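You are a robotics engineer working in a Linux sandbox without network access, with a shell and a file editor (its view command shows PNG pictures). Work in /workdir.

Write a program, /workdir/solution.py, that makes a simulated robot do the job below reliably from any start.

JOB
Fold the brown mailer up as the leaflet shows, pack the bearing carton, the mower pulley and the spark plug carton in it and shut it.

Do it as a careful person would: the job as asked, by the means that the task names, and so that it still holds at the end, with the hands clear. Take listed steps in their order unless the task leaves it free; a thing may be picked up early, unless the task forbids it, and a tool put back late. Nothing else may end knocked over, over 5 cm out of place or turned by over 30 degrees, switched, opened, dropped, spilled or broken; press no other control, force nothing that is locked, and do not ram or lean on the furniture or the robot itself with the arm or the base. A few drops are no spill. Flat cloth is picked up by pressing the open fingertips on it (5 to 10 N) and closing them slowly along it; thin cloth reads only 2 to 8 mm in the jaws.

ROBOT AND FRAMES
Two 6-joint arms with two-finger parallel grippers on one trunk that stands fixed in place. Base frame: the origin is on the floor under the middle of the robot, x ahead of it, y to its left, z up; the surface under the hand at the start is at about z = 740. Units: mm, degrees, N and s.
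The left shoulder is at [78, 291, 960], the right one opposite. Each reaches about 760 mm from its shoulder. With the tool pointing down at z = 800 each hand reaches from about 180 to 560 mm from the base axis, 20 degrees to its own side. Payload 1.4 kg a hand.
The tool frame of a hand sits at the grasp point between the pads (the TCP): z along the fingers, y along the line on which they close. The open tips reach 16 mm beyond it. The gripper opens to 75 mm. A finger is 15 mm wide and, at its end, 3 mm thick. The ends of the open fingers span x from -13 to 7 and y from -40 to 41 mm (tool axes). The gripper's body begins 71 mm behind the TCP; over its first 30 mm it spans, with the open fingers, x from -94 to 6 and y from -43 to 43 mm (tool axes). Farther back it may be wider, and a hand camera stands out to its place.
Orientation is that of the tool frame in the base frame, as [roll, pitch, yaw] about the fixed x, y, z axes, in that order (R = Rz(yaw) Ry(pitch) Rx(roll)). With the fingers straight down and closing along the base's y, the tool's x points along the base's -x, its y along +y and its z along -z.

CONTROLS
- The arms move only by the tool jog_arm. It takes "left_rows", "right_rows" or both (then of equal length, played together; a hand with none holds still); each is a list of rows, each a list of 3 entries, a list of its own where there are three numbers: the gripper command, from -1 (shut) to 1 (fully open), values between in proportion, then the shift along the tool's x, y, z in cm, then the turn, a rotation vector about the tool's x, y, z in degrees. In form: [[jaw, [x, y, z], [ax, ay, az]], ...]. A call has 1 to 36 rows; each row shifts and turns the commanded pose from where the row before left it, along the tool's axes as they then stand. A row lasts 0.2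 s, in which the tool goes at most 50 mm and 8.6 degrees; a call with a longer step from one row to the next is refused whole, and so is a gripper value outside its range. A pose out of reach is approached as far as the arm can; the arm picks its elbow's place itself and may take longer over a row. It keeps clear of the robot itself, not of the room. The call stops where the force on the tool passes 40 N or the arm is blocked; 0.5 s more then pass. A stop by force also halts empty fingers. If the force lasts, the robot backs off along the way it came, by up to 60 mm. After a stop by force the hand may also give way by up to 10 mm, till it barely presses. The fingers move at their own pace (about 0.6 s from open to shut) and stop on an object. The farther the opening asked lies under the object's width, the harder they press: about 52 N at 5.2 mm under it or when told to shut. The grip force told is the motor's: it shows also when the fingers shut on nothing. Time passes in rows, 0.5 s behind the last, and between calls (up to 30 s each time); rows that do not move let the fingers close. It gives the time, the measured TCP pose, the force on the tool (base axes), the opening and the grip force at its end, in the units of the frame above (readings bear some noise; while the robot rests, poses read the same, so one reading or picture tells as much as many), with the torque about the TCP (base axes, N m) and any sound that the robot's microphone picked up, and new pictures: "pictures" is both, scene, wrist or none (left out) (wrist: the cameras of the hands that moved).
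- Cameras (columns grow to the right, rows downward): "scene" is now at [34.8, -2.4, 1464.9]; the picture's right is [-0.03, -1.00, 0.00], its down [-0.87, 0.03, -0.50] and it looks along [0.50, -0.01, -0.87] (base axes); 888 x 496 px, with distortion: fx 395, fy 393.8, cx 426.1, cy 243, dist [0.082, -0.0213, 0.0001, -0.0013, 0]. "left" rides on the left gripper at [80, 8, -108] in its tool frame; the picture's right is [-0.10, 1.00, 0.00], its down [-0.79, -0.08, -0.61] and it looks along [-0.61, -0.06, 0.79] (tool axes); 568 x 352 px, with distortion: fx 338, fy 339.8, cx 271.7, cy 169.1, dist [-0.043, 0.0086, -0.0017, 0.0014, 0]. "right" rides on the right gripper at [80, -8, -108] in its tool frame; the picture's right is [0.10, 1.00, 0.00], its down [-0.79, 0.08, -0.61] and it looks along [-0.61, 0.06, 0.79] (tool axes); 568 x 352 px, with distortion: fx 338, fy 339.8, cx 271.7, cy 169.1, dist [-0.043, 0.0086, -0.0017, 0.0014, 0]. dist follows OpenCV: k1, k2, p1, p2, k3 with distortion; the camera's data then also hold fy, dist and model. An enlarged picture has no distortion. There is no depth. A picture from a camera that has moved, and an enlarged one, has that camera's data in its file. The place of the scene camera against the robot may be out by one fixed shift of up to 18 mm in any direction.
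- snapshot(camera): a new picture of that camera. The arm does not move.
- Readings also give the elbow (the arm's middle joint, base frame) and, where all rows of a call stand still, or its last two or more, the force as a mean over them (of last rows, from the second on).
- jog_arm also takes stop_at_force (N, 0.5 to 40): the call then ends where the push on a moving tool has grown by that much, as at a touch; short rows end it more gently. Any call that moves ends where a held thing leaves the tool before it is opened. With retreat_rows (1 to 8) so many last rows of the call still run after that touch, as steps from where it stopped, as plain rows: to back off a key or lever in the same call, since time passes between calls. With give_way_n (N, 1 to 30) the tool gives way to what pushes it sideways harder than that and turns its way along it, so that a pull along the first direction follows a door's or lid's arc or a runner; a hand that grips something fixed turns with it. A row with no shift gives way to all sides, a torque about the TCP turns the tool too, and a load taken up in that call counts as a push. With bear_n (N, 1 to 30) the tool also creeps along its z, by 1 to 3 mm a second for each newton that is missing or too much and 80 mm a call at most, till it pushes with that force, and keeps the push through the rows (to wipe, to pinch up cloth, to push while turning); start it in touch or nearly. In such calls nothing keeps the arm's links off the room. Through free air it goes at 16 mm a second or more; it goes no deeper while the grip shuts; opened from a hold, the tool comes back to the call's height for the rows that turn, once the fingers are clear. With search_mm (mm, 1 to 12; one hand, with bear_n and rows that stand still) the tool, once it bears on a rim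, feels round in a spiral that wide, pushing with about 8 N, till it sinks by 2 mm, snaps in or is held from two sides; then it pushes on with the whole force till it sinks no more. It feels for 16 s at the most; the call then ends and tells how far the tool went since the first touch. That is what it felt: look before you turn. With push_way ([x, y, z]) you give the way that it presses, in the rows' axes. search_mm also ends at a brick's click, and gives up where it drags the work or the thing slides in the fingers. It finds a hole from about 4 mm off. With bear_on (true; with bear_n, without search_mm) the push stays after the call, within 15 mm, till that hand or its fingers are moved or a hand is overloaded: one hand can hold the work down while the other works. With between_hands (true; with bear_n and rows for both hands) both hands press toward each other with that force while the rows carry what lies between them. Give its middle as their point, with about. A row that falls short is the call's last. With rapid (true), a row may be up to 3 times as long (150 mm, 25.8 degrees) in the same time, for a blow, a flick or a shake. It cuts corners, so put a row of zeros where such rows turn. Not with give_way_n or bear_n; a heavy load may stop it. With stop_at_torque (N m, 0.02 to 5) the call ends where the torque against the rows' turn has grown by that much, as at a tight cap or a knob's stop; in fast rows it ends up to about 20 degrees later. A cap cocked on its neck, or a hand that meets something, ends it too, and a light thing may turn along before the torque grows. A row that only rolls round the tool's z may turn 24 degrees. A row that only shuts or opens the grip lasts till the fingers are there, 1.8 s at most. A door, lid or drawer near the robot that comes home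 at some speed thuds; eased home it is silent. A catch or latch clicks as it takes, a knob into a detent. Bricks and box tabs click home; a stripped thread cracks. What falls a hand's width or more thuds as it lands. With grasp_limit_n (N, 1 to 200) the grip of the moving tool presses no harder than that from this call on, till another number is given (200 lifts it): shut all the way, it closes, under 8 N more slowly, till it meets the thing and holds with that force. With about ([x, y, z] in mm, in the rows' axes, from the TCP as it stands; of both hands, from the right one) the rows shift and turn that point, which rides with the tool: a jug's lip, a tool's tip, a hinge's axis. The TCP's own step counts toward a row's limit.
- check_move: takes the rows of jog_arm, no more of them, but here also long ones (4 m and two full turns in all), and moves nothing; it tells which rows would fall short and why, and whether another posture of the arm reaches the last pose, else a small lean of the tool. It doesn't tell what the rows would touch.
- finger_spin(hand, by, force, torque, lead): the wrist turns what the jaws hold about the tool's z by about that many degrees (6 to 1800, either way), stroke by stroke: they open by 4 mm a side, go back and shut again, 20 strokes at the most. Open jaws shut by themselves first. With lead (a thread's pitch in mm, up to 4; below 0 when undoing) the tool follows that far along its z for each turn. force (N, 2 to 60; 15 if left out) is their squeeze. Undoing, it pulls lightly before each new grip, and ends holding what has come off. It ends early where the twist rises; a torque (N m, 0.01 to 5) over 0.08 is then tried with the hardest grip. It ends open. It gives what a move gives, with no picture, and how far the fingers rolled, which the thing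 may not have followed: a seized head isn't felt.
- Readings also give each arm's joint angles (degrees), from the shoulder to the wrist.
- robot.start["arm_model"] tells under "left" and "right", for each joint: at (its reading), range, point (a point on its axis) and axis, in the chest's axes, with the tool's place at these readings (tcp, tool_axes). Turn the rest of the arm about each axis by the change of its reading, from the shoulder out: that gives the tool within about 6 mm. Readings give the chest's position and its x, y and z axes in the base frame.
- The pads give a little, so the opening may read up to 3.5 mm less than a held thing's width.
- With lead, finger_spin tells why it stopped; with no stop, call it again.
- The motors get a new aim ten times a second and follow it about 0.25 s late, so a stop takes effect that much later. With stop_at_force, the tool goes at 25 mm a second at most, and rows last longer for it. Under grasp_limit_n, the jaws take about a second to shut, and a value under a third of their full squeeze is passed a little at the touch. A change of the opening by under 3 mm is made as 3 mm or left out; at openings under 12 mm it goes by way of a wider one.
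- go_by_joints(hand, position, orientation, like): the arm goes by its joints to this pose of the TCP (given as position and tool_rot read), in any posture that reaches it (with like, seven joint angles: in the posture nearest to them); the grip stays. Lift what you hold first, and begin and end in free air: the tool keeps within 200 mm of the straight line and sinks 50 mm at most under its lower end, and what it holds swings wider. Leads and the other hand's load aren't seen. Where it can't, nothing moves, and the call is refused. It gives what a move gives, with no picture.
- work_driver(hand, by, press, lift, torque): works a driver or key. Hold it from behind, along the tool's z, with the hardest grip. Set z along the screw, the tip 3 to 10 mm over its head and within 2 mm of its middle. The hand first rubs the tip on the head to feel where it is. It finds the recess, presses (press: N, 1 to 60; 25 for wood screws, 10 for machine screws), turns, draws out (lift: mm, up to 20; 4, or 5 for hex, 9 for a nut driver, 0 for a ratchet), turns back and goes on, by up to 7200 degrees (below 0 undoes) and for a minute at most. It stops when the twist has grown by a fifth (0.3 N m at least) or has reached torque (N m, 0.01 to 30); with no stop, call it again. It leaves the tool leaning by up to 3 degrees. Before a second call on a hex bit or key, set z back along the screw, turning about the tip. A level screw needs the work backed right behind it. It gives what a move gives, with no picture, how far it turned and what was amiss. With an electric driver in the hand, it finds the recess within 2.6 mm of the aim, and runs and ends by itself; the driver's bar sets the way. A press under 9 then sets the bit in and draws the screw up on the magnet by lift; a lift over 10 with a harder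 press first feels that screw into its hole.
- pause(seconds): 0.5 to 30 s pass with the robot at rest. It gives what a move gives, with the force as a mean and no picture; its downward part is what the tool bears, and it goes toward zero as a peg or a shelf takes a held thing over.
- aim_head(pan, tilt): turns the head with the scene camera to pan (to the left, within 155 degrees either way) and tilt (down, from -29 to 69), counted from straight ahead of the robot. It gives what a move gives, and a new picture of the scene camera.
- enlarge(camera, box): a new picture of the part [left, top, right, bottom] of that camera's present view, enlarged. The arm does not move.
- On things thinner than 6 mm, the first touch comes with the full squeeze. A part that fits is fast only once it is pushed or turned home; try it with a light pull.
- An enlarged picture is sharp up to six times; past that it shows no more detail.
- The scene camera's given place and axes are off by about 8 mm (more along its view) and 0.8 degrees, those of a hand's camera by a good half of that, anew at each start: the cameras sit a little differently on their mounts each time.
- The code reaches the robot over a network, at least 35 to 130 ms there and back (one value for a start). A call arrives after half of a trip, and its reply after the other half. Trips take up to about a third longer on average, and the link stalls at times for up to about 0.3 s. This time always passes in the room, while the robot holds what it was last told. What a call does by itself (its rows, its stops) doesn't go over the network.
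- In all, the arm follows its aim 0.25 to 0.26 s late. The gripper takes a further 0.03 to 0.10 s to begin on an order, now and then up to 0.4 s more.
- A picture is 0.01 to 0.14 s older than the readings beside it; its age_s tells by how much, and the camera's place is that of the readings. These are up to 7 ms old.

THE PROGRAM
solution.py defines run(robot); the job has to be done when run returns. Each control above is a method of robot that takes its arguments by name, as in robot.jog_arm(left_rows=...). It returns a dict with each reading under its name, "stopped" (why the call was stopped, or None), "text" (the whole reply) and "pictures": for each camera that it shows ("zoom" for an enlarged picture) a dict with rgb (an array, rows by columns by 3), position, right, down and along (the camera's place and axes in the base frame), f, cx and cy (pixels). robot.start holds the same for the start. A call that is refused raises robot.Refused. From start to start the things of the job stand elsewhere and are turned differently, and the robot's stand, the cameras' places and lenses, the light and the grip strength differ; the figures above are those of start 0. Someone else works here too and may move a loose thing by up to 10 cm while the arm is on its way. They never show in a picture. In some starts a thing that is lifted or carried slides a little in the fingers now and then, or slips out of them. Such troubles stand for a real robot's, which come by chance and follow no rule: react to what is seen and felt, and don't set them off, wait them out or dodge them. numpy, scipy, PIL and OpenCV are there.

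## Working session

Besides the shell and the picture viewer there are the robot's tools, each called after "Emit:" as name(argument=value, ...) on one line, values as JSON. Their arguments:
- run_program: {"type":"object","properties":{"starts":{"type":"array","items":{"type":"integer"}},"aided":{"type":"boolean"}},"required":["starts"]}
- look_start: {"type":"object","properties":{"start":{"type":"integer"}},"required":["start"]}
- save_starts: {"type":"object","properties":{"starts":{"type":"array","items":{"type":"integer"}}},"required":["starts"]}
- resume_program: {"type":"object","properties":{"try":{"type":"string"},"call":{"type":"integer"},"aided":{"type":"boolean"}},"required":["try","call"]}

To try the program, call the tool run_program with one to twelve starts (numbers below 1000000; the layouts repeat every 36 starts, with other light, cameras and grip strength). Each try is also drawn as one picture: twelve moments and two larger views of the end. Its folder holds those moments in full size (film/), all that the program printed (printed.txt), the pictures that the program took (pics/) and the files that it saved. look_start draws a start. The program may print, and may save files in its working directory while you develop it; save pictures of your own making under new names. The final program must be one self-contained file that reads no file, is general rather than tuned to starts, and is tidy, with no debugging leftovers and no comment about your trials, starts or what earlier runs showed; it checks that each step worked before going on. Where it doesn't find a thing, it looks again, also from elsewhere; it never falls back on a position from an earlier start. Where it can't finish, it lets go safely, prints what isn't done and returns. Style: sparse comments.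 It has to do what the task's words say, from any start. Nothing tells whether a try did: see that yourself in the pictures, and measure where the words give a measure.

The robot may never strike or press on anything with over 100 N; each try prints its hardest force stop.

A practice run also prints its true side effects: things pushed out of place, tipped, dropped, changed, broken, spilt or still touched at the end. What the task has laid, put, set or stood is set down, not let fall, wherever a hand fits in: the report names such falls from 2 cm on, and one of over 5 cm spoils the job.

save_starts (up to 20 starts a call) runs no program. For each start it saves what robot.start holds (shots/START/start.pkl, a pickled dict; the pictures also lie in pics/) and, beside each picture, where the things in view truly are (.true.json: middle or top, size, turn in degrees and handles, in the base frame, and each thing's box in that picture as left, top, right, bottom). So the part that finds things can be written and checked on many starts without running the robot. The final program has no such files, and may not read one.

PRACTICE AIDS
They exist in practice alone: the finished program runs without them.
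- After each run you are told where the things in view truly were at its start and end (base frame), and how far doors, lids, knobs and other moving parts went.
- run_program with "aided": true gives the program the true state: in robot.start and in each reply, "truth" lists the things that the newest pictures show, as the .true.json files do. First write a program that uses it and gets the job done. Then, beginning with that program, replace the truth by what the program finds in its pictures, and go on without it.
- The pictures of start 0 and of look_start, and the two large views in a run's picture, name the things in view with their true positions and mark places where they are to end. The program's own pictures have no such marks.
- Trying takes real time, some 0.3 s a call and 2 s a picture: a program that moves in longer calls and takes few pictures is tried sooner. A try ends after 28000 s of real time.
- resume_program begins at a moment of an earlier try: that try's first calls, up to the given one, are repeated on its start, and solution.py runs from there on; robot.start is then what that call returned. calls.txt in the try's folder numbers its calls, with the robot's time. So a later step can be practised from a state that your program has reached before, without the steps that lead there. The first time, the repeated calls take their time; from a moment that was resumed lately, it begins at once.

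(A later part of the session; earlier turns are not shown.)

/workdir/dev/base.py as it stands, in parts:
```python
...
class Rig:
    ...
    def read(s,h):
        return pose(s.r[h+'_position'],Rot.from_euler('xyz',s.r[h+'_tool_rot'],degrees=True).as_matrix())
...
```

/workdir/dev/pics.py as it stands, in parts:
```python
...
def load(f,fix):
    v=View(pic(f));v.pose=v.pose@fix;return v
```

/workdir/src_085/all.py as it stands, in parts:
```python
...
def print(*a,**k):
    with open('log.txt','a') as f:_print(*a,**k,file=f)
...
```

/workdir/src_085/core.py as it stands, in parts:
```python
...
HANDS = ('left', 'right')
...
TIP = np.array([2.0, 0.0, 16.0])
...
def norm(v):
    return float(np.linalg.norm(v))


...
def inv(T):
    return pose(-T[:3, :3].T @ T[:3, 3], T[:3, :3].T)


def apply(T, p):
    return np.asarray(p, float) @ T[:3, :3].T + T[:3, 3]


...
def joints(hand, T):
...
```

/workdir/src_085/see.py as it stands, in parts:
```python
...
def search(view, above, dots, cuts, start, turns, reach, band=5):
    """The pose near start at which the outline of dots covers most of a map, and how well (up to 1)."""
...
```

```bash
cd /workdir; sed -n 470,960p src/job.py
```

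```text
            if not (self.holding(HANDS) and all(self.change_grip(h, wall) for h in HANDS)):
                self.let_go()
            elif self.press_wall(wall) and self.wall_angle(wall) > (70 if wall == 'back' else 82):
                return
            self.look(wall, *ears)
            self.wall_angle(wall)
        raise Failed(f'the {wall} wall does not stay up')

    def turn_ear(self, hand, wall):
        """Pinches an ear and folds it far enough for it to stay square to its wall."""
        s, slant, u, most = (1, 32, 155, 147) if wall == 'back' else (-1, -106, 149, 152)

        def ear(a):
            return edgewise(f'right {wall} ear', {wall: 91, f'right {wall} ear': a}, u, s * 104, slant)
        for start in (-5 if s > 0 else 6, 45, 20):
            self.hold_side(other(hand))
            self.pinch([hand], lambda k: ear(start + k), 42 if s > 0 else 60, 45, 'back')
            self.note('ear', hand[0])  #D
            self.move(self.both([ear(a) for a in np.linspace(start, most, 24)], [hand]))
            self.note('turned', hand[0])  #D
            self.wait(15)
            turned = self.holding([hand])
            self.move(self.both([ear(a) for a in np.linspace(most, 88, 11)], [hand]))
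            self.grip([hand], 24)
            self.move(self.both([ear(88) @ back(55), up(40) @ ear(88) @ back(55)], [hand]), mm=15)
            self.free_side(other(hand))
            self.note('in')  #D
            if turned:
                return self.folds.update({wall: 90, f'{hand} {wall} ear': 86})
        raise Failed(f'the {hand} {wall} ear does not stay in')

    def fold_back(self):
        self.bring(min(360, self.foot - 335))
        self.note('square')  #D
        self.fold_wall('back')

    def fold_front(self):
        self.fold_wall('front')

    def turn_back_ears(self):
        self.bring(455, 'back')
        self.note('far')  #D
        for hand in HANDS:
            self.turn_ear(hand, 'back')

    def turn_front_ears(self):
        for hand in HANDS:
            self.turn_ear(hand, 'front')
        self.park()

    # ------------------------------------------------------------ side walls

    def wall_angle(self, wall):
        self.look(*{'back'} & set(self.folds), held=True)
        if wall == 'front':
            angle, clear = fluted(self.sight, self.M, np.arange(30, 105, 0.5))
            print('  flute', angle, '%.2f' % clear)  #D
            if clear > 0.1:
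                self.folds[wall] = angle
        return self.folds.get(wall, 0)

    def tilt_wall(self, hand, wall, goal):
        """Pinches an ear from above and tilts its wall till the picture shows the angle wanted."""
        s = SIGN[wall]

        def ear(a):
            return about([0, s * 66.5, 1.5], rx(s * (a - 90))) @ finger(106, s * 22, 42, 0, 30 + 6 * s)
        angle = self.wall_angle(wall)
        self.pinch([hand], lambda k: ear(angle + k / 2), 40, 45)
        for _ in range(5):
            miss = goal - self.wall_angle(wall)
            self.note('tilt', hand[0])  #D
            if abs(miss) < 1.2:
                break
            angle = np.clip(angle + miss, goal - 12, goal + 12)
            self.move(self.both([ear(angle)], [hand]), mm=6, deg=3)

    def hold_box(self, hand):
        """Pinches what stands at one side, two ears or a finished wall, and presses it down. Returns the hand's pose."""
        self.approach([hand], [astride(110, 125), astride(110, 82)], 50)
        self.move(self.both([astride(110, 23)], [hand]), mm=12)
        self.play({hand: [(self.at(hand, astride(u, 23)), k) for u, k in np.linspace((110, 50), (105, 12), 5)]})
        self.grip([hand], rows=4)
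        self.note('astride', hand[0])  #D
        return astride(105, self.tip(hand)[2] - TABLE)

    def carry_box(self, hand, held, goal):
        self.move({hand: [up(4) @ self.at(hand, held), up(4) @ goal @ sided(hand, held)]}, mm=12, deg=4)
        self.M = goal
        self.move({hand: self.at(hand, held)})

    def free_box(self, hand, held):
        self.move({hand: self.at(hand, held)}, mm=10, deg=3)
        self.grip([hand], 32)
        self.move(self.both([astride(105, 115)], [hand]), mm=20)

    def roll_side(self, hand, held):
        """Raises a side, rolls its inner wall over the ears and squeezes it to the outer one."""
        holder = other(hand)

        def upper(u, w, k, force):
            return self.pushing(hand, finger(u, -5, w, 58, 27, k / 2), force, k / 2), k

        def raising(a, r, k):
            return upper(108.2 + r * cosd(a) + 3 * sind(a), 1.5 + r * sind(a) - 3 * cosd(a), k, [-2.3 * sind(a), 0, 2.3 * cosd(a)])

        def bending(a, r, force):
            return upper(108.2 - r * sind(a) + 2 * cosd(a), 68.6 + r * cosd(a) + 2 * sind(a), 68,
                         [-force * cosd(a), 0, -force * sind(a)])

        def clasping(w, lean, k, down, inward):
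            return self.pushing(hand, finger(111, -3, w, lean, 27, -k / 2), [-inward, 0, -down], -k / 2), k
        self.approach([hand], [finger(285, -5, 70, 45), finger(275, -5, 13, 52)], 0, settle=False, held=True)
        self.move({holder: self.at(holder, about([108, 0, 0], ry(9)) @ held)}, mm=6, deg=2)
        self.move(self.both([finger(228, -5, 12, 58)], [hand]), mm=12)
        self.note('under', 'lr')  #D
        T = self.at(holder, held)
        self.move({holder: [T, loaded(holder, T, 13 * DOWN, apply(inv(T), self.at(holder, pose([45, 0, 0]))[:3, 3]))]}, mm=6, deg=2)
        self.note('press', 'lr')  #D
        self.play({hand: [raising(a, 122, 0) for a in np.linspace(6, 45, 11)]
                   + [raising(*x) for x in np.linspace((48, 122, 6), (90, 118, 68), 12)]})
        self.folds.update({hand + ' outer': 87, hand + ' top': 7, hand + ' inner': 6})
        self.look(held=True)
        self.note('90', hand[0])  #D
        self.play({hand: [bending(*x) for x in [(0, 50, 3.5), (0, 50, 5), *np.linspace((4, 50, 6), (43, 48, 6), 9)]]})
        self.folds.update({hand + ' outer': 90, hand + ' top': 40, hand + ' inner': 13})
        self.note('top', hand[0])  #D
        keys = np.array([(46, 58, 68, 4, 6), (48, 28, 56, 6, 6), (46, 0, 44, 6, 6), (27, 0, 42, 5, 4), (21, 0, 34, 2, 3)])
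        for a, b in zip(keys, keys[1:]):
            self.look(held=True)
            self.folds.update({hand + ' top': 90, hand + ' inner': 40})
            self.play({hand: [clasping(*x) for x in np.linspace(a, b, 10)]})
            self.note('roll', hand[0])  #D
        # The tabs drag on the floor; the inner finger has to rise as it shuts, or they jam.
        for first, lean in ((34, 4), (22, 8), (22, 12), (22, 12)):
            self.play({hand: [clasping(*x) for x in np.linspace((21, 0, first, 2, 2), (25, lean, 6, -1, 0), 10)]})
            self.note('squeezed', hand[0])  #D
            if self.width(hand) < 11.5:
                break
            self.grip([hand], 22)
        self.play({hand: [clasping(23, 0, 6, 1, 0)]})

    def iron_side(self, hand):
        """With a light squeeze on the double wall the pads slide down it and draw its tabs into the floor."""
        self.grip([hand], grasp_limit_n=10)
        self.note('shut', hand[0])  #D
        self.move({hand: self.pushing(hand, finger(105, -3, 8, 0, 27), 17 * DOWN)}, mm=7)
        self.note('ironed', hand[0])  #D
        self.move({hand: self.pose(hand)}, mm=12)
        self.grip([hand], 30, grasp_limit_n=200)
        self.move(self.both([finger(104, -3, 20, 0, 27), finger(104, -3, 95, 0, 27)], [hand]), mm=15)
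        self.note('open', hand[0])  #D

    def latch_side(self, hand, force, u=103.5):
        """Presses the top of the double wall till its tabs click into the floor."""
        def top(w):
            return finger(u, -8, w, 0, 20)
        self.folds.update({hand + ' outer': 90, hand + ' top': 85, hand + ' inner': 95})
        self.look(held=True)
        self.approach([hand], [top(88)], 0, held=True)
        self.move({hand: [self.at(hand, top(68)), self.pushing(hand, top(70), [0, 0.2 * force, -force])]}, mm=6)
        self.note('apex', hand[0])  #D
        self.move(self.both([top(70), top(115)], [hand]), mm=15)

    def close_side(self, hand, held):
        before = self.clicks
        self.roll_side(hand, held)
        for force in (14, 18, 22):
            self.iron_side(hand)
            self.latch_side(hand, force)
            if self.clicks >= before + 2:
                self.park([hand])
                return self.free_box(other(hand), held)
            self.travel(self.both([finger(100, -3, 95, 0, 27)], [hand]), 60)
            self.move(self.both([finger(100, -3, 36, 0, 27)], [hand]), mm=12)
            self.play({hand: [(self.at(hand, finger(u, -3, 36, 0, 27)), k) for u, k in np.linspace((100, 60), (105, 14), 8)]})
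        raise Failed(f'the {hand} wall did not click home')

    def fold_right(self):
        """The walls are set nearly upright and held so by their left ears while the right side is rolled in."""
        self.bring(405, 'back')
        for kept, loose in (('back', 'front'), ('front', 'back')):
            self.tilt_wall('right', kept, 88)
            self.tilt_wall('left', loose, 86.5)
            self.leave(['left'], 30, 60)
            if loose == 'back' or self.wall_angle(loose) > 83:
                break
            self.leave(['right'], 30, 60)
        held = self.hold_box('left')
        self.move({'right': self.pose('right')})
        self.leave(['right'], 30, 70)
        self.park(['right'])
        self.note('held', 'l')  #D
        self.close_side('right', held)

    def fold_left(self):
        self.look()
        held = self.hold_box('right')
        self.carry_box('right', held, on_table(390, 0, -90))
        self.close_side('left', held)
        for hand in HANDS:
            self.latch_side(hand, 18, 102)
            self.park([hand])

    # ------------------------------------------------------------ packing

    def gripping(self, name, hand):
        return self.holding([hand], WIDTH[name] - 7, WIDTH[name] + 4)

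    def pick(self, name, hand, T):
        """Takes a thing from the table. Returns whether the hand has it."""
        def grasp(T, turn, z):
            way = rz(turn)[:, 0]
            return tool([*T[:2, 3], TABLE + z], way * sind(GRASP_TILT[name]) + DOWN * cosd(GRASP_TILT[name]), -way)

        def best(T, turns):
            return max(turns, key=lambda a: min(25, *(ease(hand, grasp(T, a, z)) for z in (5, 70))) - abs(wrap(a)) / 10)
        turn = best(T, yaw_of(T) + np.arange(0, 360, ALIKE[name]))
        self.travel({hand: [grasp(T, turn, 130), grasp(T, turn, 15) @ back(70)]}, min(75, WIDTH[name] + 30))
        T = self.eye(hand, name, T)
        if T is None:
            return False
        turn += wrap((yaw_of(T) - turn) * 360 / ALIKE[name]) * ALIKE[name] / 360
        self.move({hand: grasp(T, turn, 35)}, mm=15)
        self.move({hand: grasp(T, turn, 5)}, mm=8)
        self.grip([hand], rows=6, grasp_limit_n=12)
        self.note('got', hand[0])  #D
        self.pinched = self.tip(hand)[2]
        self.move({hand: grasp(T, turn, 30)}, mm=12)
        return self.gripping(name, hand)

    def put(self, name, hand, side):
        """Carries a thing in low, lifts it over the wall and sets it down."""
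        first, height = 58 * side, self.pinched - TABLE + 3
        clear_of_chest = pose([max(0, 375 - self.tip(hand)[0]), 0, 0]) @ self.aim(hand)
        self.travel({hand: [clear_of_chest, self.at(hand, stowing(name, 230, -25, 35))]}, settle=False)
        if not self.gripping(name, hand):
            return
        self.look()
        way = [stowing(name, *p) for p in ((185, -25, 100), (first, -25, 100), (first, 4, 90))]
        if not self.travel(self.both(way, [hand])):
            return self.let_go()
        self.note('over', hand[0])  #D
        if self.gripping(name, hand):
            self.look(held=True)
            self.move(self.both([stowing(name, first, 4, height + 15)], [hand]), mm=15)
            self.move(self.both([stowing(name, first, 4, height + 4)], [hand]), mm=6)
            self.set_down(name, hand, side, height)

    def set_down(self, name, hand, side, height):
        """Brings a thing along the floor into a close row with the others, which leaves room for the wings."""
        T = self.at(hand, stowing(name, 42 * side, 4, height + 4))
        self.move({hand: T}, mm=6)
        self.note('slid', hand[0])  #D
        self.move({hand: pose(capped((apply(T, TIP) - self.tip(hand)) * [1, 1, 0], 8) + 6 * DOWN) @ T}, mm=4)
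        self.note('down', hand[0])  #D
        self.grip([hand], WIDTH[name] + 8)
        self.move(self.both([stowing(name, 42 * side, 4, 90), stowing(name, 42 * side, -25, 110)], [hand]), mm=20)

    def shift(self, name, hand, side, T):
        """Takes a thing anew that lies at T in the mailer, but not in its place."""
        u, v = T[0, 3] * (1 if hand == 'right' else -1), np.clip(T[1, 3], -20, 20)
        turn = wrap((yaw_of(T) - 90) * 360 / ALIKE[name]) * ALIKE[name] / 360

        def grasp(w):
            return self.M @ about(T[:3, 3], rz(np.clip(turn, -30, 30))) @ sided(hand, stowing(name, u, v, w))
        self.travel({hand: [self.at(hand, stowing(name, u, -25, 110)), grasp(90)]}, WIDTH[name] + 16)
        self.move({hand: grasp(9)}, mm=10)
        self.grip([hand], rows=6, grasp_limit_n=12)
        self.note('again', hand[0])  #D
        self.set_down(name, hand, side, self.tip(hand)[2] - TABLE)

    def locate(self, name):
        """A thing's pose in the mailer's frame, be it in the mailer or on the table."""
        T, score = spot(self.sight, name, self.M @ up(3), [45, 85])
        print('  inside', name[0], '%.2f' % score)  #D
        return inv(self.M) @ (trace(self.sight, name, T) if score > 0.5 else self.find(name))

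    def pack(self):
        """The spark plug carton goes in the middle, the others to either side of it."""
        shifts = dict.fromkeys(SHAPES, 0)
        for _ in range(16):
            self.look()
            taken = 0
            for name, (dots, _) in SHAPES.items():
                T = self.locate(name)
                inside = abs(T[0, 3]) < 100 and abs(T[1, 3]) < 65
                print('  at', name[0], I(T[:2, 3]), '%.0f' % np.abs(apply(T, dots)[:, 0]).max())  #D
                if not inside or np.abs(apply(T, dots)[:, 0]).max() > ROOM[name] and shifts[name] < 2:
                    break
                taken = 0 if name == SPARK else np.sign(T[0, 3])
            else:
                return
            hand = HANDS[int(T[0, 3] > 0)]
            side = 0 if name == SPARK else -1 if taken == np.sign(T[0, 3]) else 1
            if inside:
                shifts[name] += 1
                self.shift(name, hand, abs(side), T)
            elif self.pick(name, hand, self.M @ T):
                self.put(name, hand, side)
            self.grip([hand], 75, 1, grasp_limit_n=200)
            self.travel({hand: up(max(0, TABLE + 110 - self.tip(hand)[2])) @ self.aim(hand)}, settle=False)
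            self.park([hand])
            self.where()  #D
        raise Failed(f'the {name} could not be packed')

    # ------------------------------------------------------------ the lid

    def fold_flap(self):
        """The left hand holds the lid while the right one creases the flap, lightly, so that it will grip the front wall."""
        self.look('lid')
        wall = self.folds['back']

        def lid(a):
            return edgewise('lid', {'back': wall, 'lid': a}, 84, 178, 14)

        def flap(a):
            return edgewise('tuck', {**self.folds, 'tuck': a}, 40, 283, 42)
        self.pinch(['left'], lambda k: lid(self.folds['lid'] + k / 2), 30, 80, 'lid')
        self.note('lid', 'l')  #D
        self.move({'left': self.pushing('left', lid(-8), 3 * DOWN)}, deg=3)
        self.folds['lid'] = -8
        self.look('lid', 'tuck')
        self.pinch(['right'], lambda k: flap(self.folds['tuck'] + k), 44, 62, 'tuck')
        self.note('flap', 'lr')  #D
        self.move(self.both([flap(a) for a in np.linspace(6, 104, 13)], ['right']))
        self.note('turned', 'lr')  #D
        self.wait(5)
        self.move(self.both([flap(a) for a in np.linspace(96, 54, 6)], ['right']))
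        self.leave(['right'], 30, 70)
        self.park(['right'])
        self.move(self.both([lid(2)], ['left']), deg=3)
        self.leave(['left'], 30, 85)
        self.folds.update(lid=0, tuck=53)

    def crease_wings(self, hands, start):
        def wing(a):
            return edgewise('right wing', {**self.folds, 'right wing': a}, 122, 195, 14)
        self.pinch(hands, lambda k: wing(start + k - 3), 40, 45, 'lid')
        self.note('wings', 'lr')  #D
        if len(hands) == 2:
            self.M = on_table(400, 0, -90)
        self.move(self.both([wing(start + 6)], hands), mm=8, deg=2)
        self.move(self.both([wing(a) for a in np.linspace(start + 13, 98, 12)], hands))
        self.note('turned', 'lr')  #D
        self.wait(10)
        self.move(self.both([wing(a) for a in np.linspace(90, 54, 6)], hands))
        self.leave(hands, 26, 50)
        self.move(self.both([pose(45 * OUTWARD) @ wing(54) @ back(50)], hands))
        self.folds.update({h + ' wing': 53 for h in hands})

    def forking(self, hand, a, push=0.0, down=0.0, clear=0.0):
        """Command and opening for one finger on a wing at angle a and the other behind the lid."""
        front = 3 + 32 * sind(a)
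        jaws = np.interp(a, [103, 135], [54, front + 5])
        T = edgewise('lid', self.folds, 97 + 35 * cosd(a), 210, 28, w=front - jaws / 2) @ about(TIP, rz(180))
        return self.pushing(hand, T @ back(clear), [-push, push * np.interp(a, [85, 115], [0, 0.3]), -down]), jaws

    def squeeze_wings(self, hands, start):
        """Pushes wings in and squeezes them to the lid, bearing down so that the mailer does not slip aside."""
        def bracing(hand, push, down):
            return loaded(hand, self.pose(hand), self.M[:3, 0] * (push if hand == 'left' else -push) + down * DOWN), 0
        self.travel({h: [self.forking(h, start, clear=d)[0] for d in (80, 40)] for h in hands}, 54)
        self.note('beside', 'lr')  #D
        self.move({h: self.forking(h, start, 2)[0] for h in hands}, mm=8)
        steps = [(a, np.interp(a, [start, 95, 135, 170], [2, 7, 7, 2.5]), np.interp(a, [75, 100], [0, 3]))
                 for a in np.linspace(start, 175, 26)]
        for part in (steps[:9],steps[9:13],steps[13:17],steps[17:]) if globals().get('PARTS') else ():  #D
            self.play({h: [self.forking(h, *step) for step in part] for h in hands});self.note('a%.0f'%part[-1][0],'lr');steps=steps[-1:]  #D
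        self.play({h: [self.forking(h, *step) if h in hands else bracing(h, *step[1:]) for step in steps] for h in HANDS})
        self.grip(hands)
        self.note('squeezed', 'lr')  #D

    def fold_wings(self):
        """Folds both wings flat against the lid, so that they will stay square to it. The hands keep their hold."""
        loose = HANDS
        for _ in range(7):
            self.look('lid', *[h + ' wing' for h in loose], held=len(loose) < 2)
            start = min(70, *(self.folds.get(h + ' wing', 0) for h in loose))
            if start < 35:
                self.crease_wings(loose, start)
                continue
            self.squeeze_wings(loose, start)
            loose = [h for h in HANDS if not self.holding([h], 4, 13)]
            if not loose:
                return
            self.move({h: self.pose(h) for h in HANDS})
            self.leave(loose, 66, 85)
        raise Failed('the wings could not be folded in')

    def lean_lid(self):
        """Both hands lower the lid till the wings are in the mailer; then the right one lets go."""
        self.M, paths = on_table(405, 0, -90), {h: [] for h in HANDS}
        for a in np.linspace(self.folds['lid'], 36, 8):
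            self.folds['lid'] = a
            for h in HANDS:
                paths[h].append(self.forking(h, 175, 0, 2.5)[0])
        self.move(paths, mm=12)
        self.folds.update({'left wing': 175, 'right wing': 102})
        self.wait(6)
        self.play({'right': [self.forking('right', a) for a in np.linspace(170, 90, 10)]})
        self.move({'right': [self.forking('right', 90, clear=45)[0], up(60) @ self.forking('right', 90, clear=60)[0]]}, mm=15)
        self.note('free', 'l')  #D

    def tuck_in(self):
        """The left hand lowers the lid while a finger of the right one bends the flap in behind the front wall."""
        self.look('lid', 'tuck')
        folds, held = dict(self.folds), self.pose('left')
        hinge = apply(held, TIP) - 73 * (self.M @ place('lid', folds))[:3, 1]

        def step(lid, a, force, clear=0.0):
            flap = self.M @ place('tuck', {**folds, 'lid': lid, 'tuck': a})
            point, push = apply(flap, [10, 303, 0]), flap[:3, 2] * force
            T = tool(point, self.M[:3, :3] @ [-0.3, 0.42, -0.9], self.M[:3, 0], 37.5) @ back(clear)
            U = about(hinge, rotv(self.M[:3, 0] * (lid - folds['lid']))) @ held
            return {'right': (loaded('right', T, push, TIP + [0, 37.5, 0]), 75),
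                    'left': (loaded('left', U, 3 * DOWN - push * [0.9, 0.9, 0.8], apply(inv(U), point)), 0)}

        def go(steps):
            self.play({h: [s[h] for s in steps] for h in HANDS})
        start = folds['tuck']
        self.move({'left': [step(a, start, 0)['left'][0] for a in np.linspace(folds['lid'], 52, 6)]})
        self.travel({'right': [up(50) @ step(54, start - 25, 0, 35)['right'][0], step(54, start - 25, 0, 15)['right'][0]]}, 75)
        self.note('ridge', 'lr')  #D
        go([step(54, start - k, 0, d) for k, d in ((25, 8), (21, 3), (14, 0), (7, 0))]
           + [step(54, a, np.interp(a, [start, 95], [1, 9])) for a in np.linspace(start, 110, 15)])
        self.note('bent', 'lr')  #D
        go([step(a, 110, 9) for a in np.linspace(54, 72, 12)])
        self.note('lowered', 'lr')  #D
        go([step(72, 110, f) for f in (7, 5, 3, 1, 0)] + [step(72, 85, 0, 10), step(72, 85, 0, 50)])
        self.folds.update(lid=71, tuck=100)
        self.note('in', 'lr')  #D

    def on_lid(self, hand, a, r, force, clear=0.0):
        """The command for a fingertip that presses on the lid at angle a, at r from its crease."""
        T = finger(*apply(place('lid', {**self.folds, 'lid': a}), [35, 133.2 + r, 0]), 20, 5) @ back(clear)
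        return self.pushing(hand, T, force * DOWN)

    def hand_over(self):
        """The right hand pins lid and box near the crease while the left one slips out from under its wing."""
        self.travel(self.both([finger(260, 0, 170, 20, 5)], ['right']), 0, settle=False)
        self.look('lid', held=True)
        start = self.folds['lid']
        if start < 56 or not self.holding(['left'], 4, 13):
            raise Failed('the lid did not come down')
        self.travel({'right': [self.on_lid('right', start, 50, 0, d) for d in (70, 20)]}, 0)
        self.move({'right': [self.on_lid('right', start, 50, f) for f in (0, 5, 10)]}, mm=7)
        self.note('on', 'lr')  #D
        held = self.pose('left')
        self.play({'left': [(held @ back(d), 16) for d in (0, 0, 0, *range(5, 90, 7))]})
        self.note('out', 'lr')  #D
        self.move({'right': self.on_lid('right', 82, 50, 12)}, mm=5)
        self.folds.update({'lid': 88, 'left wing': 100})
        self.note('held', 'r')  #D

    def press_lid(self):
        """The left hand presses the lid home near its front edge. Returns whether it came level with the walls."""
        self.look('lid', held=True)
        start = self.folds['lid']
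        self.travel({'left': [up(90) @ self.aim('left')] + [self.on_lid('left', start, 108, 0, d) for d in (70, 20)]}, 0)
        for force in (15, 22):
            self.move({'left': [self.on_lid('left', start, 108, 0), self.on_lid('left', 90, 108, force)]}, mm=6)
            self.note('pressed', 'lr')  #D
            level = self.tip('left')[2] - TABLE < 71
            if level:
                break
        self.move({h: [self.pose(h), up(70) @ self.pose(h)] for h in HANDS}, mm=10)
        self.park()
        self.folds.update({'lid': 90, 'tuck': 90, 'left wing': 90, 'right wing': 90})
        return level

    def shut_lid(self):
        self.lean_lid()
        self.tuck_in()
        self.hand_over()
        if not self.press_lid():
            raise Failed('something holds the lid ajar')
        self.look('lid')
        if self.folds['lid'] < 82:
            raise Failed('the lid sprang open')
        ahead = apply(self.M, np.linspace([-60, -84, 0], [60, -84, 0], 25))
        if sample(self.sight.card, self.sight.project(ahead)).mean() > 0.5:
            raise Failed('the flap stayed outside')
```

```bash
cd /workdir; ls runs | tail -15; cat runs/085_start120/log.txt | tail -60; cat dev/lg.py dev/lib.py dev/pics.py dev/fl.py
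```

```text
082_start77
083_start77
084_start77
085_start108
085_start109
085_start110
085_start112
085_start113
085_start114
085_start115
085_start117
085_start118
085_start120
085_start121
085_start90
cal 0.93 [-1.3 -0.8  0.6  0.3 -0.6  2.1] [ 0.4 -1.2  0.7 -2.3 -1.1  2.1] [-0.6  5.7  9.9]
== finding the mailer #28 28s (0,0,0,0/0)
  spot s 712,200 0.87
  spot b 416,372 0.82
  spot m 536,-380 0.83
  things 710,196 415,369 534,-375
  eye m -1,0 0.79
  spot s 712,200 0.87
  spot b 416,372 0.82
  spot m 532,-476 0.80
  things 710,197 415,368 531,-471
  eye b -4,0 0.58
  spot s 712,200 0.87
  spot b 412,476 0.81
  spot m 532,-476 0.80
  things 710,196 413,471 531,-471
  eye s -6,2 0.74
  spot s 560,480 0.84
  spot b 412,476 0.81
  spot m 532,-476 0.80
  things 559,474 413,471 532,-471
== making room #69 78s (0,0,0,0/0)
  saw 452,-31,-121 e0,0,0 0.98
  saw 451,-11,-116 e0,0,-1 0.98
  saw 442,-8,-113 e0,0,0 0.99
  saw 435,-3,-111 e0,0,-1 0.99
  saw 426,-2,-108 e0,1,0 0.98
  saw 417,0,-105 e0,1,0 0.96
  saw 410,1,-103 e0,1,-1 0.97
  saw 402,2,-101 e0,1,0 0.94
  saw 395,3,-99 e0,1,0 0.95
  saw 380,4,-96 e0,1,-1 0.93
FAILED the mailer could not be turned
end #135 179s (3,-8,1,3/0)
final {'ri': 0, 'rt': 0, 'rbe': 0, 'ro': 0, 'rw': 0, 'lfe': 0, 'rfe': 0, 'li': 0, 'front': 0, 'lo': 0, 'lt': 0, 'back': 0, 'lbe': 0, 'lid': 0, 'tuck': 0, 'lw': 0}
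  items spark -481,159,9 bearing -470,13,8 mower 466,185,8
# lg.py RUN a b [hands]: tips per call, base frame
exec(open('/workdir/dev/lib.py').read())
LOG,ST=pickle.load(open(f'/workdir/runs/{sys.argv[1]}/log.pkl','rb'))
for i in range(int(sys.argv[2])-1,int(sys.argv[3])):
    e=LOG[i]
    if e.get('name')in('jog_arm','pause'):print(i+1,'%.1f'%e['clock'],*['%s %s q%s'%(h[0],(apply(e['pose'][h],TIP)-[0,0,740]).round(),joints(h,e['pose'][h]).round()) for h in HANDS if h[0] in(sys.argv[4:]or['lr'])[0]])
import pickle,sys,json
for f in('core','card','see','job'):exec(open(f'/workdir/src/{f}.py').read())
np.set_printoptions(precision=1,suppress=True,linewidth=200)
def cal(s,run='055'):
    shots,am,TRUE=pickle.load(open(f'/workdir/runs/{run}_start{s}/cal.pkl','rb'))
    for n,p,r in shots:p['rgb']=cv2.imdecode(p['rgb'],1)
    return shots,am,TRUE
def pic(f):
    p=json.load(open(f+'.json'));p['rgb']=cv2.imread(f+'.png')[:,:,::-1].copy();return p
def over(v,rings,c=(255,0,255)):
    im=v.rgb.copy()
    for r in rings:
        for p in r:
            if 0<=p[0]<im.shape[1]-1 and 0<=p[1]<im.shape[0]-1:im[int(p[1]+.5),int(p[0]+.5)]=c
    return im
def sheet(ims,cols,w=None,name='m'):
    h0,w0=ims[0].shape[:2];w=w or w0;ims=[cv2.resize(i,(w,h0*w//w0),interpolation=cv2.INTER_AREA if w<w0 else cv2.INTER_CUBIC) for i in ims]
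    while len(ims)%cols:ims.append(np.zeros_like(ims[0]))
    cv2.imwrite(f'/workdir/pics/{name}.png',np.vstack([np.hstack(ims[i:i+cols]) for i in range(0,len(ims),cols)])[:,:,::-1])
def reading(r,h):return pose(r[h+'_position'],Rotation.from_euler('xyz',r[h+'_tool_rot'],degrees=True).as_matrix())
exec(open('/workdir/dev/lib.py').read())
import glob
NM={'front wall':'front','back wall':'back','lid':'lid','tuck flap':'tuck'}
for _s in HANDS:NM.update({_s+' front ear':_s+' front ear',_s+' back ear':_s+' back ear',_s+' lid wing':_s+' wing',_s+' outer wall':_s+' outer',_s+' wall top':_s+' top',_s+' inner wall':_s+' inner'})
def zooms(run):
    """yields (call, view(with fix), state after, true M, true folds) for each enlarge"""
    LOG,ST=pickle.load(open(f'/workdir/runs/{run}/log.pkl','rb'))
    fs=sorted([f for f in glob.glob(f'/workdir/runs/{run}/pics/*.png') if not f.split('/')[-1].startswith('000')],key=lambda f:int(f.split('/')[-1].split('_')[0]))
    calls=[i for i,e in enumerate(LOG) if e['name'] in('snapshot','enlarge','aim_head')]
    S=pickle.loads(ST[max(ST)][1])
    for i,f in zip(calls[::-1],fs[::-1]):
        e=LOG[i]
        if e['name']!='enlarge' or i<30 or i+1>=len(LOG):continue
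        T=e['truth'];m=T['brown mailer']
        yield i+1,f[:-4],S['fix'],LOG[i+1],S['gauge']@on_table(*m['centre'][:2],m['yaw']),{NM[k]:t['now'] for k,t in T.items() if k in NM}
def load(f,fix):
    v=View(pic(f));v.pose=v.pose@fix;return v
exec(open('/workdir/dev/pics.py').read())
import os
ims=[]
for run in ('080_start80','079_start39','085_start90','085_start108','085_start121','085_start115'):
    n,f,fix,e,M,F=list(zooms(run))[-1];v=load(f,fix);px=v.project(apply(e['M'],np.linspace([-60,-84,0],[60,-84,0],25)))
    print(run,n,f[-14:],'%.2f'%sample(v.card,px).mean(),v.rgb.shape,px[[0,-1]].round().tolist(),F['lid'],F['tuck'])
    ims.append(over(v,[px,px+1,px-1]))
sheet(ims,3,500)
```

```bash
cd /workdir; python3 dev/lg.py 085_start120 70 92; python3 - <<'E'
exec(open('/workdir/dev/lib.py').read())
LOG,ST=pickle.load(open('/workdir/runs/085_start120/log.pkl','rb'))
S=pickle.loads(ST[max(ST)][1]);print(S['foot'],S['edge'])
E
ls runs/085_start120 runs/085_start120/film
```

```text
71 82.2 l [529. 174.  22.] q[15. 46. 89. 22. 90. -0.] r [ 375. -236.   22.] q[ 11.  29. 117.  27.  90.  -0.]
72 83.0 l [527. 174.  19.] q[15. 46. 89. 21. 90. -0.] r [ 375. -236.   20.] q[ 11.  29. 117.  26.  90.  -0.]
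73 87.2 l [355. 205.  -1.] q[ 18.  28. 125.  16.  90.   0.] r [ 387. -224.    1.] q[ 14.  35. 113.  25.  91.  -0.]
74 88.3 l [337. 210.  -1.] q[ 18.  25. 131.  13.  90.   0.] r [ 395. -215.    1.] q[ 15.  37. 109.  28.  91.   0.]
75 90.9 l [335. 210.  64.] q[ 19.  15. 126.  29.  91.   0.] r [ 393. -218.   65.] q[ 14.  29. 105.  41.  91.   0.]
77 93.2 l [511. 196.  23.] q[13. 43. 92. 24. 90.  0.] r [ 392. -221.   23.] q[ 13.  31. 113.  27.  90.  -0.]
78 94.0 l [511. 198.  20.] q[13. 44. 93. 23. 90.  0.] r [ 392. -221.   19.] q[ 13.  31. 113.  26.  90.  -0.]
79 94.8 l [511. 200.  19.] q[12. 44. 93. 23. 90.  0.] r [ 392. -221.   19.] q[ 13.  31. 113.  26.  90.  -0.]
80 98.6 l [354. 212.  -0.] q[ 17.  28. 126.  16.  91.  -1.] r [ 392. -220.    2.] q[ 14.  34. 114.  24.  90.  -0.]
81 99.8 l [339. 212.  -1.] q[ 18.  25. 130.  13.  91.   0.] r [ 393. -219.    1.] q[ 14.  36. 111.  26.  91.  -0.]
82 102.4 l [337. 216.  63.] q[ 18.  15. 126.  29.  91.  -0.] r [ 391. -221.   67.] q[ 14.  27. 108.  39.  91.  -0.]
84 104.4 l [491. 206.  21.] q[12. 42. 95. 25. 90. -0.] r [ 395. -222.   22.] q[ 13.  31. 113.  26.  90.  -0.]
85 105.2 l [489. 205.  19.] q[13. 42. 96. 25. 90. -0.] r [ 394. -222.   20.] q[ 13.  31. 114.  26.  90.  -0.]
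86 108.8 l [342. 210.  -1.] q[ 18.  28. 125.  19.  90.   0.] r [ 394. -220.    1.] q[ 14.  35. 113.  24.  90.   0.]
87 110.0 l [327. 212.  -0.] q[ 18.  25. 130.  16.  90.   0.] r [ 395. -217.    1.] q[ 14.  36. 111.  26.  91.   0.]
88 112.4 l [325. 213.  66.] q[ 18.  14. 126.  31.  90.   0.] r [ 394. -218.   66.] q[ 14.  27. 107.  38.  91.   0.]
90 114.4 l [474. 210.  23.] q[12. 40. 97. 27. 90.  0.] r [ 398. -218.   21.] q[ 14.  32. 113.  26.  90.   0.]
91 115.2 l [472. 211.  20.] q[12. 40. 98. 26. 90.  0.] r [ 397. -219.   19.] q[ 14.  32. 113.  26.  90.   0.]
92 118.6 l [349. 211.  -1.] q[ 18.  28. 126.  16.  91.  -0.] r [ 396. -218.    1.] q[ 14.  34. 114.  23.  90.  -0.]
788.0 268.0
runs/085_start120:
calls.txt
film
film.png
log.pkl
log.txt
pics
printed.txt
solution.py

runs/085_start120/film:
00_0s.png
01_16s.png
02_29s.png
03_34s.png
04_53s.png
05_78s.png
06_93s.png
07_110s.png
08_132s.png
09_148s.png
10_176s.png
11_180s.png
```

```bash
cd /workdir; python3 - <<'E'
import cv2,numpy as np,glob
fs=sorted(glob.glob('runs/085_start120/film/*.png'))[5:11]
ims=[cv2.imread(f) for f in fs];print(ims[0].shape)
ims=[cv2.resize(i,(640,i.shape[0]*640//i.shape[1]),interpolation=cv2.INTER_AREA) for i in ims]
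cv2.imwrite('pics/m.png',np.vstack([np.hstack(ims[i:i+2]) for i in (0,2,4)]))
E
python3 - <<'E'
exec(open('/workdir/dev/lib.py').read())
LOG,ST=pickle.load(open('/workdir/runs/085_start120/log.pkl','rb'))
for i in range(69,135):
    e=LOG[i];m=e['truth']['brown mailer']
    if e['name']=='jog_arm':
        M=e['M'];print(i+1,*[(h[0],apply(inv(M),apply(e['pose'][h],TIP)).round().tolist()) for h in HANDS])
E
```

```text
(400, 640, 3)
71 ('l', [-216.0, -39.0, 22.0]) ('r', [215.0, 39.0, 22.0])
72 ('l', [-214.0, -41.0, 19.0]) ('r', [215.0, 39.0, 20.0])
73 ('l', [-154.0, -204.0, -1.0]) ('r', [199.0, 43.0, 1.0])
74 ('l', [-148.0, -222.0, -1.0]) ('r', [187.0, 46.0, 1.0])
75 ('l', [-147.0, -224.0, 64.0]) ('r', [191.0, 46.0, 65.0])
77 ('l', [-212.0, -39.0, 23.0]) ('r', [214.0, 40.0, 23.0])
78 ('l', [-213.0, -40.0, 20.0]) ('r', [214.0, 40.0, 19.0])
79 ('l', [-216.0, -40.0, 19.0]) ('r', [214.0, 40.0, 19.0])
80 ('l', [-157.0, -186.0, -0.0]) ('r', [213.0, 40.0, 2.0])
81 ('l', [-150.0, -200.0, -1.0]) ('r', [212.0, 40.0, 1.0])
82 ('l', [-153.0, -203.0, 63.0]) ('r', [214.0, 39.0, 67.0])
84 ('l', [-215.0, -40.0, 21.0]) ('r', [216.0, 41.0, 22.0])
85 ('l', [-214.0, -41.0, 19.0]) ('r', [216.0, 40.0, 20.0])
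86 ('l', [-160.0, -178.0, -1.0]) ('r', [214.0, 40.0, 1.0])
87 ('l', [-157.0, -193.0, -0.0]) ('r', [211.0, 39.0, 1.0])
88 ('l', [-157.0, -195.0, 66.0]) ('r', [213.0, 39.0, 66.0])
90 ('l', [-213.0, -38.0, 23.0]) ('r', [214.0, 41.0, 21.0])
91 ('l', [-214.0, -40.0, 20.0]) ('r', [215.0, 40.0, 19.0])
92 ('l', [-170.0, -155.0, -1.0]) ('r', [214.0, 39.0, 1.0])
93 ('l', [-165.0, -173.0, -1.0]) ('r', [214.0, 39.0, 1.0])
94 ('l', [-166.0, -177.0, 64.0]) ('r', [217.0, 37.0, 68.0])
96 ('l', [-213.0, -40.0, 22.0]) ('r', [213.0, 41.0, 21.0])
97 ('l', [-216.0, -40.0, 20.0]) ('r', [215.0, 40.0, 20.0])
98 ('l', [-179.0, -137.0, -1.0]) ('r', [213.0, 37.0, 2.0])
99 ('l', [-174.0, -151.0, -1.0]) ('r', [213.0, 37.0, 1.0])
100 ('l', [-175.0, -153.0, 65.0]) ('r', [216.0, 35.0, 66.0])
102 ('l', [-214.0, -38.0, 21.0]) ('r', [214.0, 41.0, 23.0])
103 ('l', [-214.0, -41.0, 19.0]) ('r', [214.0, 40.0, 19.0])
104 ('l', [-183.0, -129.0, -0.0]) ('r', [213.0, 37.0, 1.0])
105 ('l', [-181.0, -144.0, -0.0]) ('r', [213.0, 37.0, 1.0])
106 ('l', [-183.0, -149.0, 66.0]) ('r', [215.0, 35.0, 64.0])
108 ('l', [-213.0, -40.0, 20.0]) ('r', [214.0, 41.0, 21.0])
109 ('l', [-215.0, -41.0, 20.0]) ('r', [214.0, 41.0, 20.0])
110 ('l', [-215.0, -41.0, 20.0]) ('r', [215.0, 39.0, 18.0])
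111 ('l', [-190.0, -118.0, -1.0]) ('r', [213.0, 37.0, 2.0])
112 ('l', [-187.0, -132.0, -1.0]) ('r', [213.0, 37.0, 1.0])
113 ('l', [-188.0, -134.0, 67.0]) ('r', [216.0, 34.0, 66.0])
115 ('l', [-214.0, -40.0, 21.0]) ('r', [212.0, 42.0, 25.0])
116 ('l', [-214.0, -39.0, 20.0]) ('r', [215.0, 40.0, 19.0])
117 ('l', [-215.0, -40.0, 19.0]) ('r', [214.0, 40.0, 19.0])
118 ('l', [-194.0, -107.0, -0.0]) ('r', [213.0, 38.0, 1.0])
119 ('l', [-193.0, -117.0, -1.0]) ('r', [212.0, 38.0, 1.0])
120 ('l', [-195.0, -120.0, 64.0]) ('r', [216.0, 35.0, 64.0])
122 ('l', [-216.0, 1.0, 22.0]) ('r', [214.0, 41.0, 21.0])
123 ('l', [-214.0, -0.0, 20.0]) ('r', [214.0, 41.0, 20.0])
124 ('l', [-215.0, -1.0, 19.0]) ('r', [215.0, 38.0, 17.0])
125 ('l', [-204.0, -58.0, 2.0]) ('r', [212.0, 38.0, 2.0])
126 ('l', [-203.0, -64.0, 2.0]) ('r', [212.0, 38.0, 2.0])
127 ('l', [-206.0, -68.0, 66.0]) ('r', [215.0, 36.0, 66.0])
129 ('l', [-216.0, 1.0, 21.0]) ('r', [214.0, 44.0, 21.0])
130 ('l', [-215.0, 0.0, 20.0]) ('r', [216.0, 36.0, 16.0])
131 ('l', [-215.0, 0.0, 20.0]) ('r', [215.0, 37.0, 17.0])
132 ('l', [-206.0, -37.0, 2.0]) ('r', [219.0, 39.0, 2.0])
133 ('l', [-206.0, -37.0, 2.0]) ('r', [219.0, 39.0, 2.0])
134 ('l', [-208.0, -39.0, 67.0]) ('r', [218.0, 38.0, 69.0])
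```

View /workdir/pics/m.png

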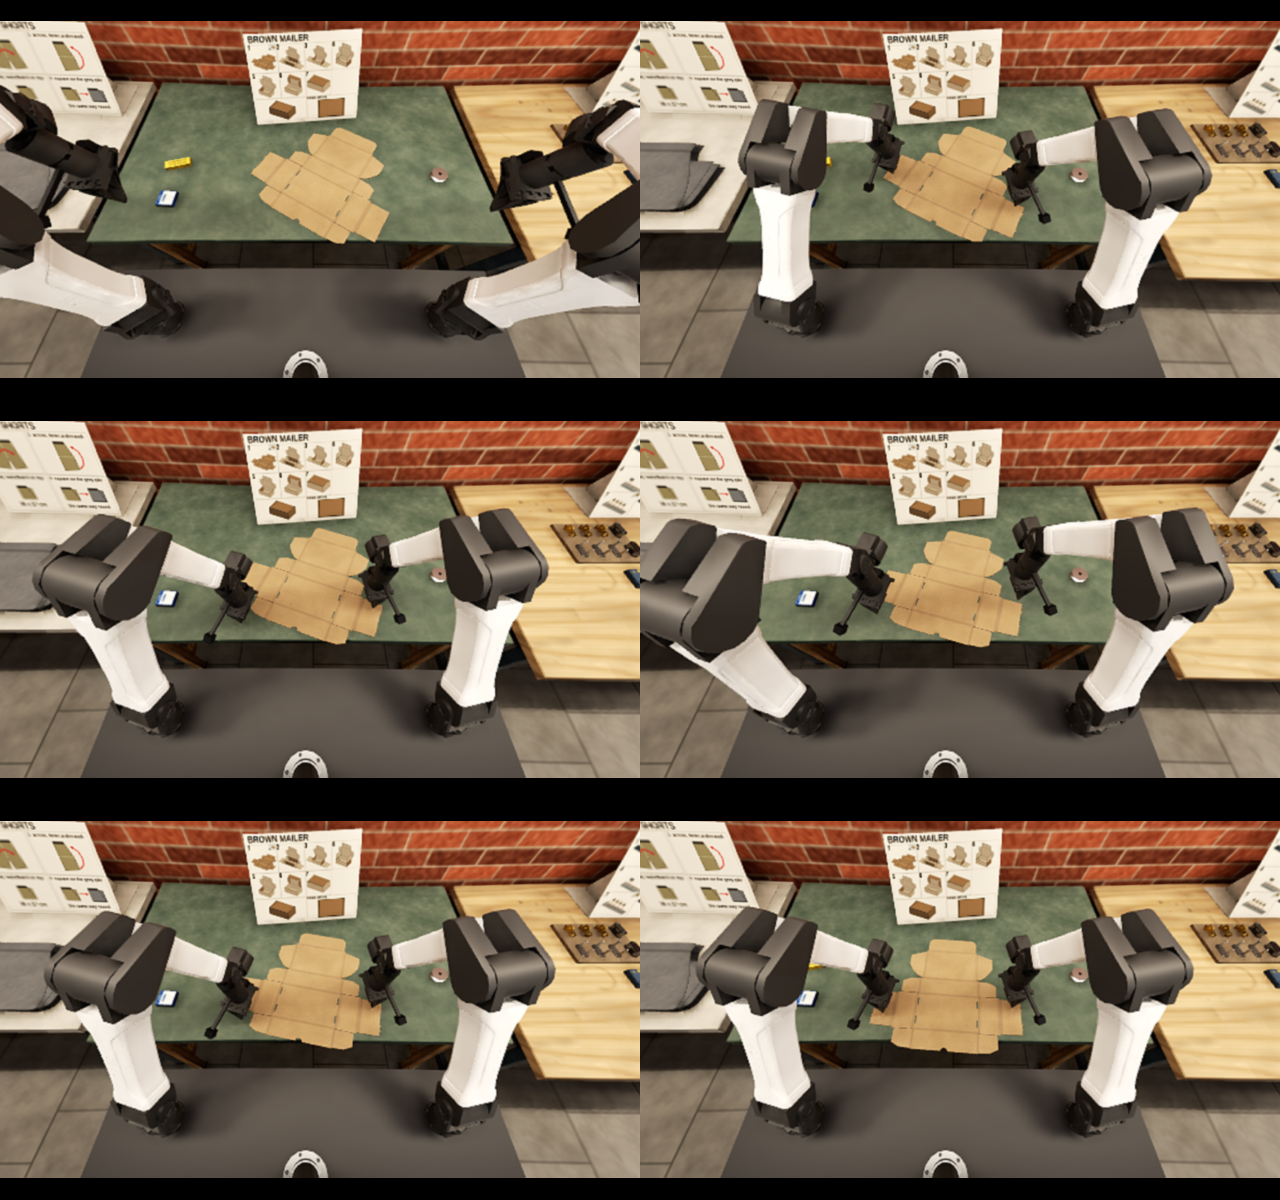

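```bash
cd /workdir; cat > dev/dr.py <<'E'
exec(open('/workdir/dev/lib.py').read())
import glob
for run in sys.argv[1:]:
  for d in sorted(glob.glob(f'/workdir/runs/{run}*')):
    LOG,ST=pickle.load(open(d+'/log.pkl','rb'))
    txt=open(d+'/log.txt').read()
    import re
    a=re.search(r'== making room #(\d+)',txt);b=re.search(r'(square|end) #(\d+)',txt)
    if not a:continue
    a,b=int(a[1]),int(b[2])
    en=[i for i in range(a,b) if LOG[i]['name']=='enlarge']
    out=[]
    for i,j in zip(en,en[1:]):
        if j-i<4:continue
        M0,M1=LOG[i+1]['M'],LOG[j+1]['M']
        js=[k for k in range(i+1,j) if LOG[k]['name']=='jog_arm']
        st=[k for k in js if all(apply(LOG[k]['pose'][h],TIP)[2]>752 for h in HANDS) and k<js[-1]][-1]
        s=''
        for h in HANDS:
            P0,P1=LOG[st]['pose'][h],LOG[js[-2]]['pose'][h]
            p0,p1=apply(P0,TIP),apply(P1,TIP)
            sl=norm((apply(inv(M0),p0)-apply(inv(M1),p1))[:2])
            s+=' %s(%.0f,%.0f l%.0f r%.0f d%.0f,%.0f s%.0f)'%(h[0],*p0[:2],np.degrees(np.arccos(-P0[2,2])),joints(h,P0)[5],*(p1-p0)[:2],sl)
        out.append(s)
    print(d[-12:],len(out),out[0] if out else '', '|' ,out[1] if len(out)>1 else '')
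E
python3 dev/dr.py 079 080 085
```

```text
/079_start39 2  l(351,353 l5 r-0 d-5,-137 s137) r(336,-77 l10 r-0 d49,-141 s149) |  l(384,249 l8 r0 d-1,-33 s12) r(366,-182 l8 r0 d13,-32 s12)
/079_start40 2  l(420,239 l11 r0 d-97,-30 s102) r(331,-188 l5 r-0 d66,-27 s71) |  l(395,222 l9 r0 d-31,-8 s14) r(384,-210 l9 r-0 d10,-6 s3)
/079_start42 2  l(293,138 l4 r-39 d37,73 s26) r(290,-293 l0 r-38 d-2,80 s28) |  l(316,190 l4 r-0 d11,26 s10) r(327,-241 l4 r-0 d-2,24 s8)
/079_start43 1  l(333,164 l6 r-0 d-8,49 s14) r(318,-265 l3 r-0 d0,51 s16) | 
/079_start45 7  l(460,189 l14 r-0 d-136,26 s116) r(360,-237 l7 r-0 d40,23 s10) |  l(440,214 l13 r0 d-144,1 s131) r(393,-221 l9 r-0 d7,8 s4)
/079_start46 2  l(361,260 l6 r-0 d-3,-44 s44) r(407,-170 l11 r0 d-84,-43 s94) |  l(321,224 l4 r0 d-3,-7 s3) r(345,-205 l6 r0 d-22,-9 s9)
/079_start49 4  l(416,226 l11 r-0 d144,-29 s147) r(616,-167 l35 r47 d-226,-42 s230) |  l(265,116 l4 r-39 d104,88 s136) r(535,-230 l23 r0 d-208,19 s209)
/079_start50 2  l(445,239 l13 r0 d-79,-27 s31) r(385,-188 l9 r-0 d12,-28 s10) |  l(395,225 l9 r0 d-33,-11 s18) r(395,-206 l10 r0 d2,-9 s4)
/079_start52 1  l(319,179 l5 r-0 d4,35 s9) r(309,-249 l2 r0 d8,34 s8) | 
/079_start53 2  l(377,161 l10 r-0 d-56,54 s78) r(291,-268 l1 r38 d92,47 s103) |  l(336,206 l5 r0 d-13,8 s6) r(326,-224 l4 r0 d28,7 s6)
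/079_start55 2  l(279,285 l0 r-38 d91,-67 s113) r(368,-141 l10 r40 d-69,-76 s102) |  l(321,231 l3 r0 d8,-12 s4) r(315,-201 l4 r39 d-17,-13 s9)
/080_start51 7  l(346,229 l5 r0 d48,-12 s18) r(500,-180 l20 r-0 d-158,-28 s127) |  l(378,223 l8 r-0 d20,-7 s5) r(469,-205 l15 r-0 d-132,-5 s106)
/080_start55 2  l(279,285 l0 r-38 d91,-70 s115) r(366,-144 l9 r-40 d-70,-70 s99) |  l(321,227 l3 r-0 d6,-8 s3) r(310,-206 l3 r-39 d-14,-7 s5)
/080_start72 1  l(355,206 l6 r-0 d-28,7 s10) r(363,-226 l7 r0 d-1,9 s3) | 
/080_start73 7  l(401,322 l9 r-40 d-137,-151 s204) r(264,-73 l6 r-39 d178,-103 s205) |  l(434,178 l13 r-0 d-112,-44 s121) r(297,-215 l2 r38 d233,-1 s233)
/080_start74 2  l(375,136 l10 r0 d25,81 s85) r(405,-295 l9 r-0 d-39,79 s88) |  l(393,193 l10 r-0 d6,20 s7) r(414,-236 l10 r0 d-11,20 s9)
/080_start75 2  l(354,355 l5 r-0 d-3,-137 s137) r(336,-76 l10 r-0 d56,-139 s150) |  l(389,249 l8 r-0 d-1,-34 s10) r(377,-181 l9 r-0 d10,-34 s11)
/080_start77 2  l(347,151 l8 r-39 d-74,63 s97) r(240,-272 l0 r62 d96,54 s110) |  l(290,207 l2 r-38 d-16,5 s6) r(281,-224 l1 r-38 d28,8 s6)
/080_start80 2  l(588,234 l29 r-45 d-193,-21 s194) r(424,-106 l15 r41 d126,-20 s128) |  l(387,250 l8 r-1 d-36,-36 s13) r(352,-180 l7 r0 d34,-37 s11)
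/080_start83 2  l(337,183 l6 r-0 d60,32 s19) r(370,-252 l7 r0 d-46,39 s21) |  l(382,207 l8 r-0 d13,8 s4) r(378,-225 l8 r-0 d-17,10 s9)
/080_start84 9  l(526,172 l23 r-0 d-210,45 s191) r(374,-239 l7 r-0 d21,23 s6) |  l(506,199 l20 r0 d-170,12 s149) r(393,-222 l9 r0 d3,6 s3)
/080_start85 5  l(413,225 l10 r0 d146,-27 s149) r(618,-168 l35 r47 d-226,-42 s230) |  l(447,164 l14 r-0 d101,-24 s104) r(606,-223 l32 r46 d-247,-6 s247)
/080_start90 2  l(430,238 l12 r-0 d-107,-26 s29) r(381,-196 l9 r-0 d18,-18 s5) |  l(390,221 l9 r0 d-22,-4 s11) r(396,-210 l9 r0 d4,-4 s4)
085_start108 1  l(355,209 l6 r-0 d-29,5 s9) r(365,-224 l7 r-0 d-3,9 s4) | 
085_start109 6  l(401,321 l9 r-40 d-136,-148 s201) r(265,-75 l6 r-39 d194,-107 s222) |  l(434,185 l13 r-0 d-123,-58 s136) r(327,-217 l4 r-0 d214,10 s215)
085_start110 1  l(373,137 l10 r0 d29,78 s19) r(400,-294 l9 r-0 d-39,80 s20) | 
085_start112 2  l(420,238 l11 r-0 d-99,-28 s103) r(331,-190 l5 r-0 d68,-25 s72) |  l(389,221 l9 r0 d-28,-7 s13) r(383,-210 l9 r-0 d11,-5 s4)
085_start113 2  l(359,144 l9 r-40 d-88,72 s114) r(240,-277 l0 r62 d107,63 s124) |  l(289,209 l1 r-38 d-17,4 s7) r(288,-224 l1 r-38 d13,5 s4)
085_start114 1  l(293,138 l5 r-39 d39,76 s85) r(289,-293 l0 r-38 d-0,77 s77) | 
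085_start115 1  l(333,163 l6 r-0 d-7,51 s15) r(316,-266 l2 r-0 d3,51 s16) | 
085_start117 7  l(461,186 l15 r-0 d-132,26 s112) r(362,-240 l6 r-0 d34,24 s9) |  l(440,212 l13 r-0 d-109,-1 s90) r(389,-223 l9 r0 d4,4 s3)
085_start118 3  l(361,261 l6 r-0 d-3,-45 s45) r(410,-167 l11 r-0 d-85,-46 s97) |  l(360,227 l6 r0 d-1,-11 s4) r(376,-204 l8 r-0 d-52,-9 s22)
085_start120 9  l(527,174 l23 r-0 d-190,36 s174) r(375,-236 l7 r-0 d20,21 s8) |  l(511,200 l21 r0 d-172,12 s152) r(392,-221 l9 r-0 d1,2 s2)
085_start121 4  l(415,226 l10 r-0 d149,-29 s152) r(618,-167 l35 r47 d-222,-43 s226) |  l(451,160 l15 r-0 d90,-15 s92) r(624,-221 l34 r47 d-259,-12 s260)
/085_start90 3  l(431,237 l12 r0 d-101,-25 s52) r(379,-196 l8 r-0 d17,-18 s6) |  l(420,221 l11 r0 d-58,-6 s28) r(394,-209 l9 r0 d5,-5 s3)
```

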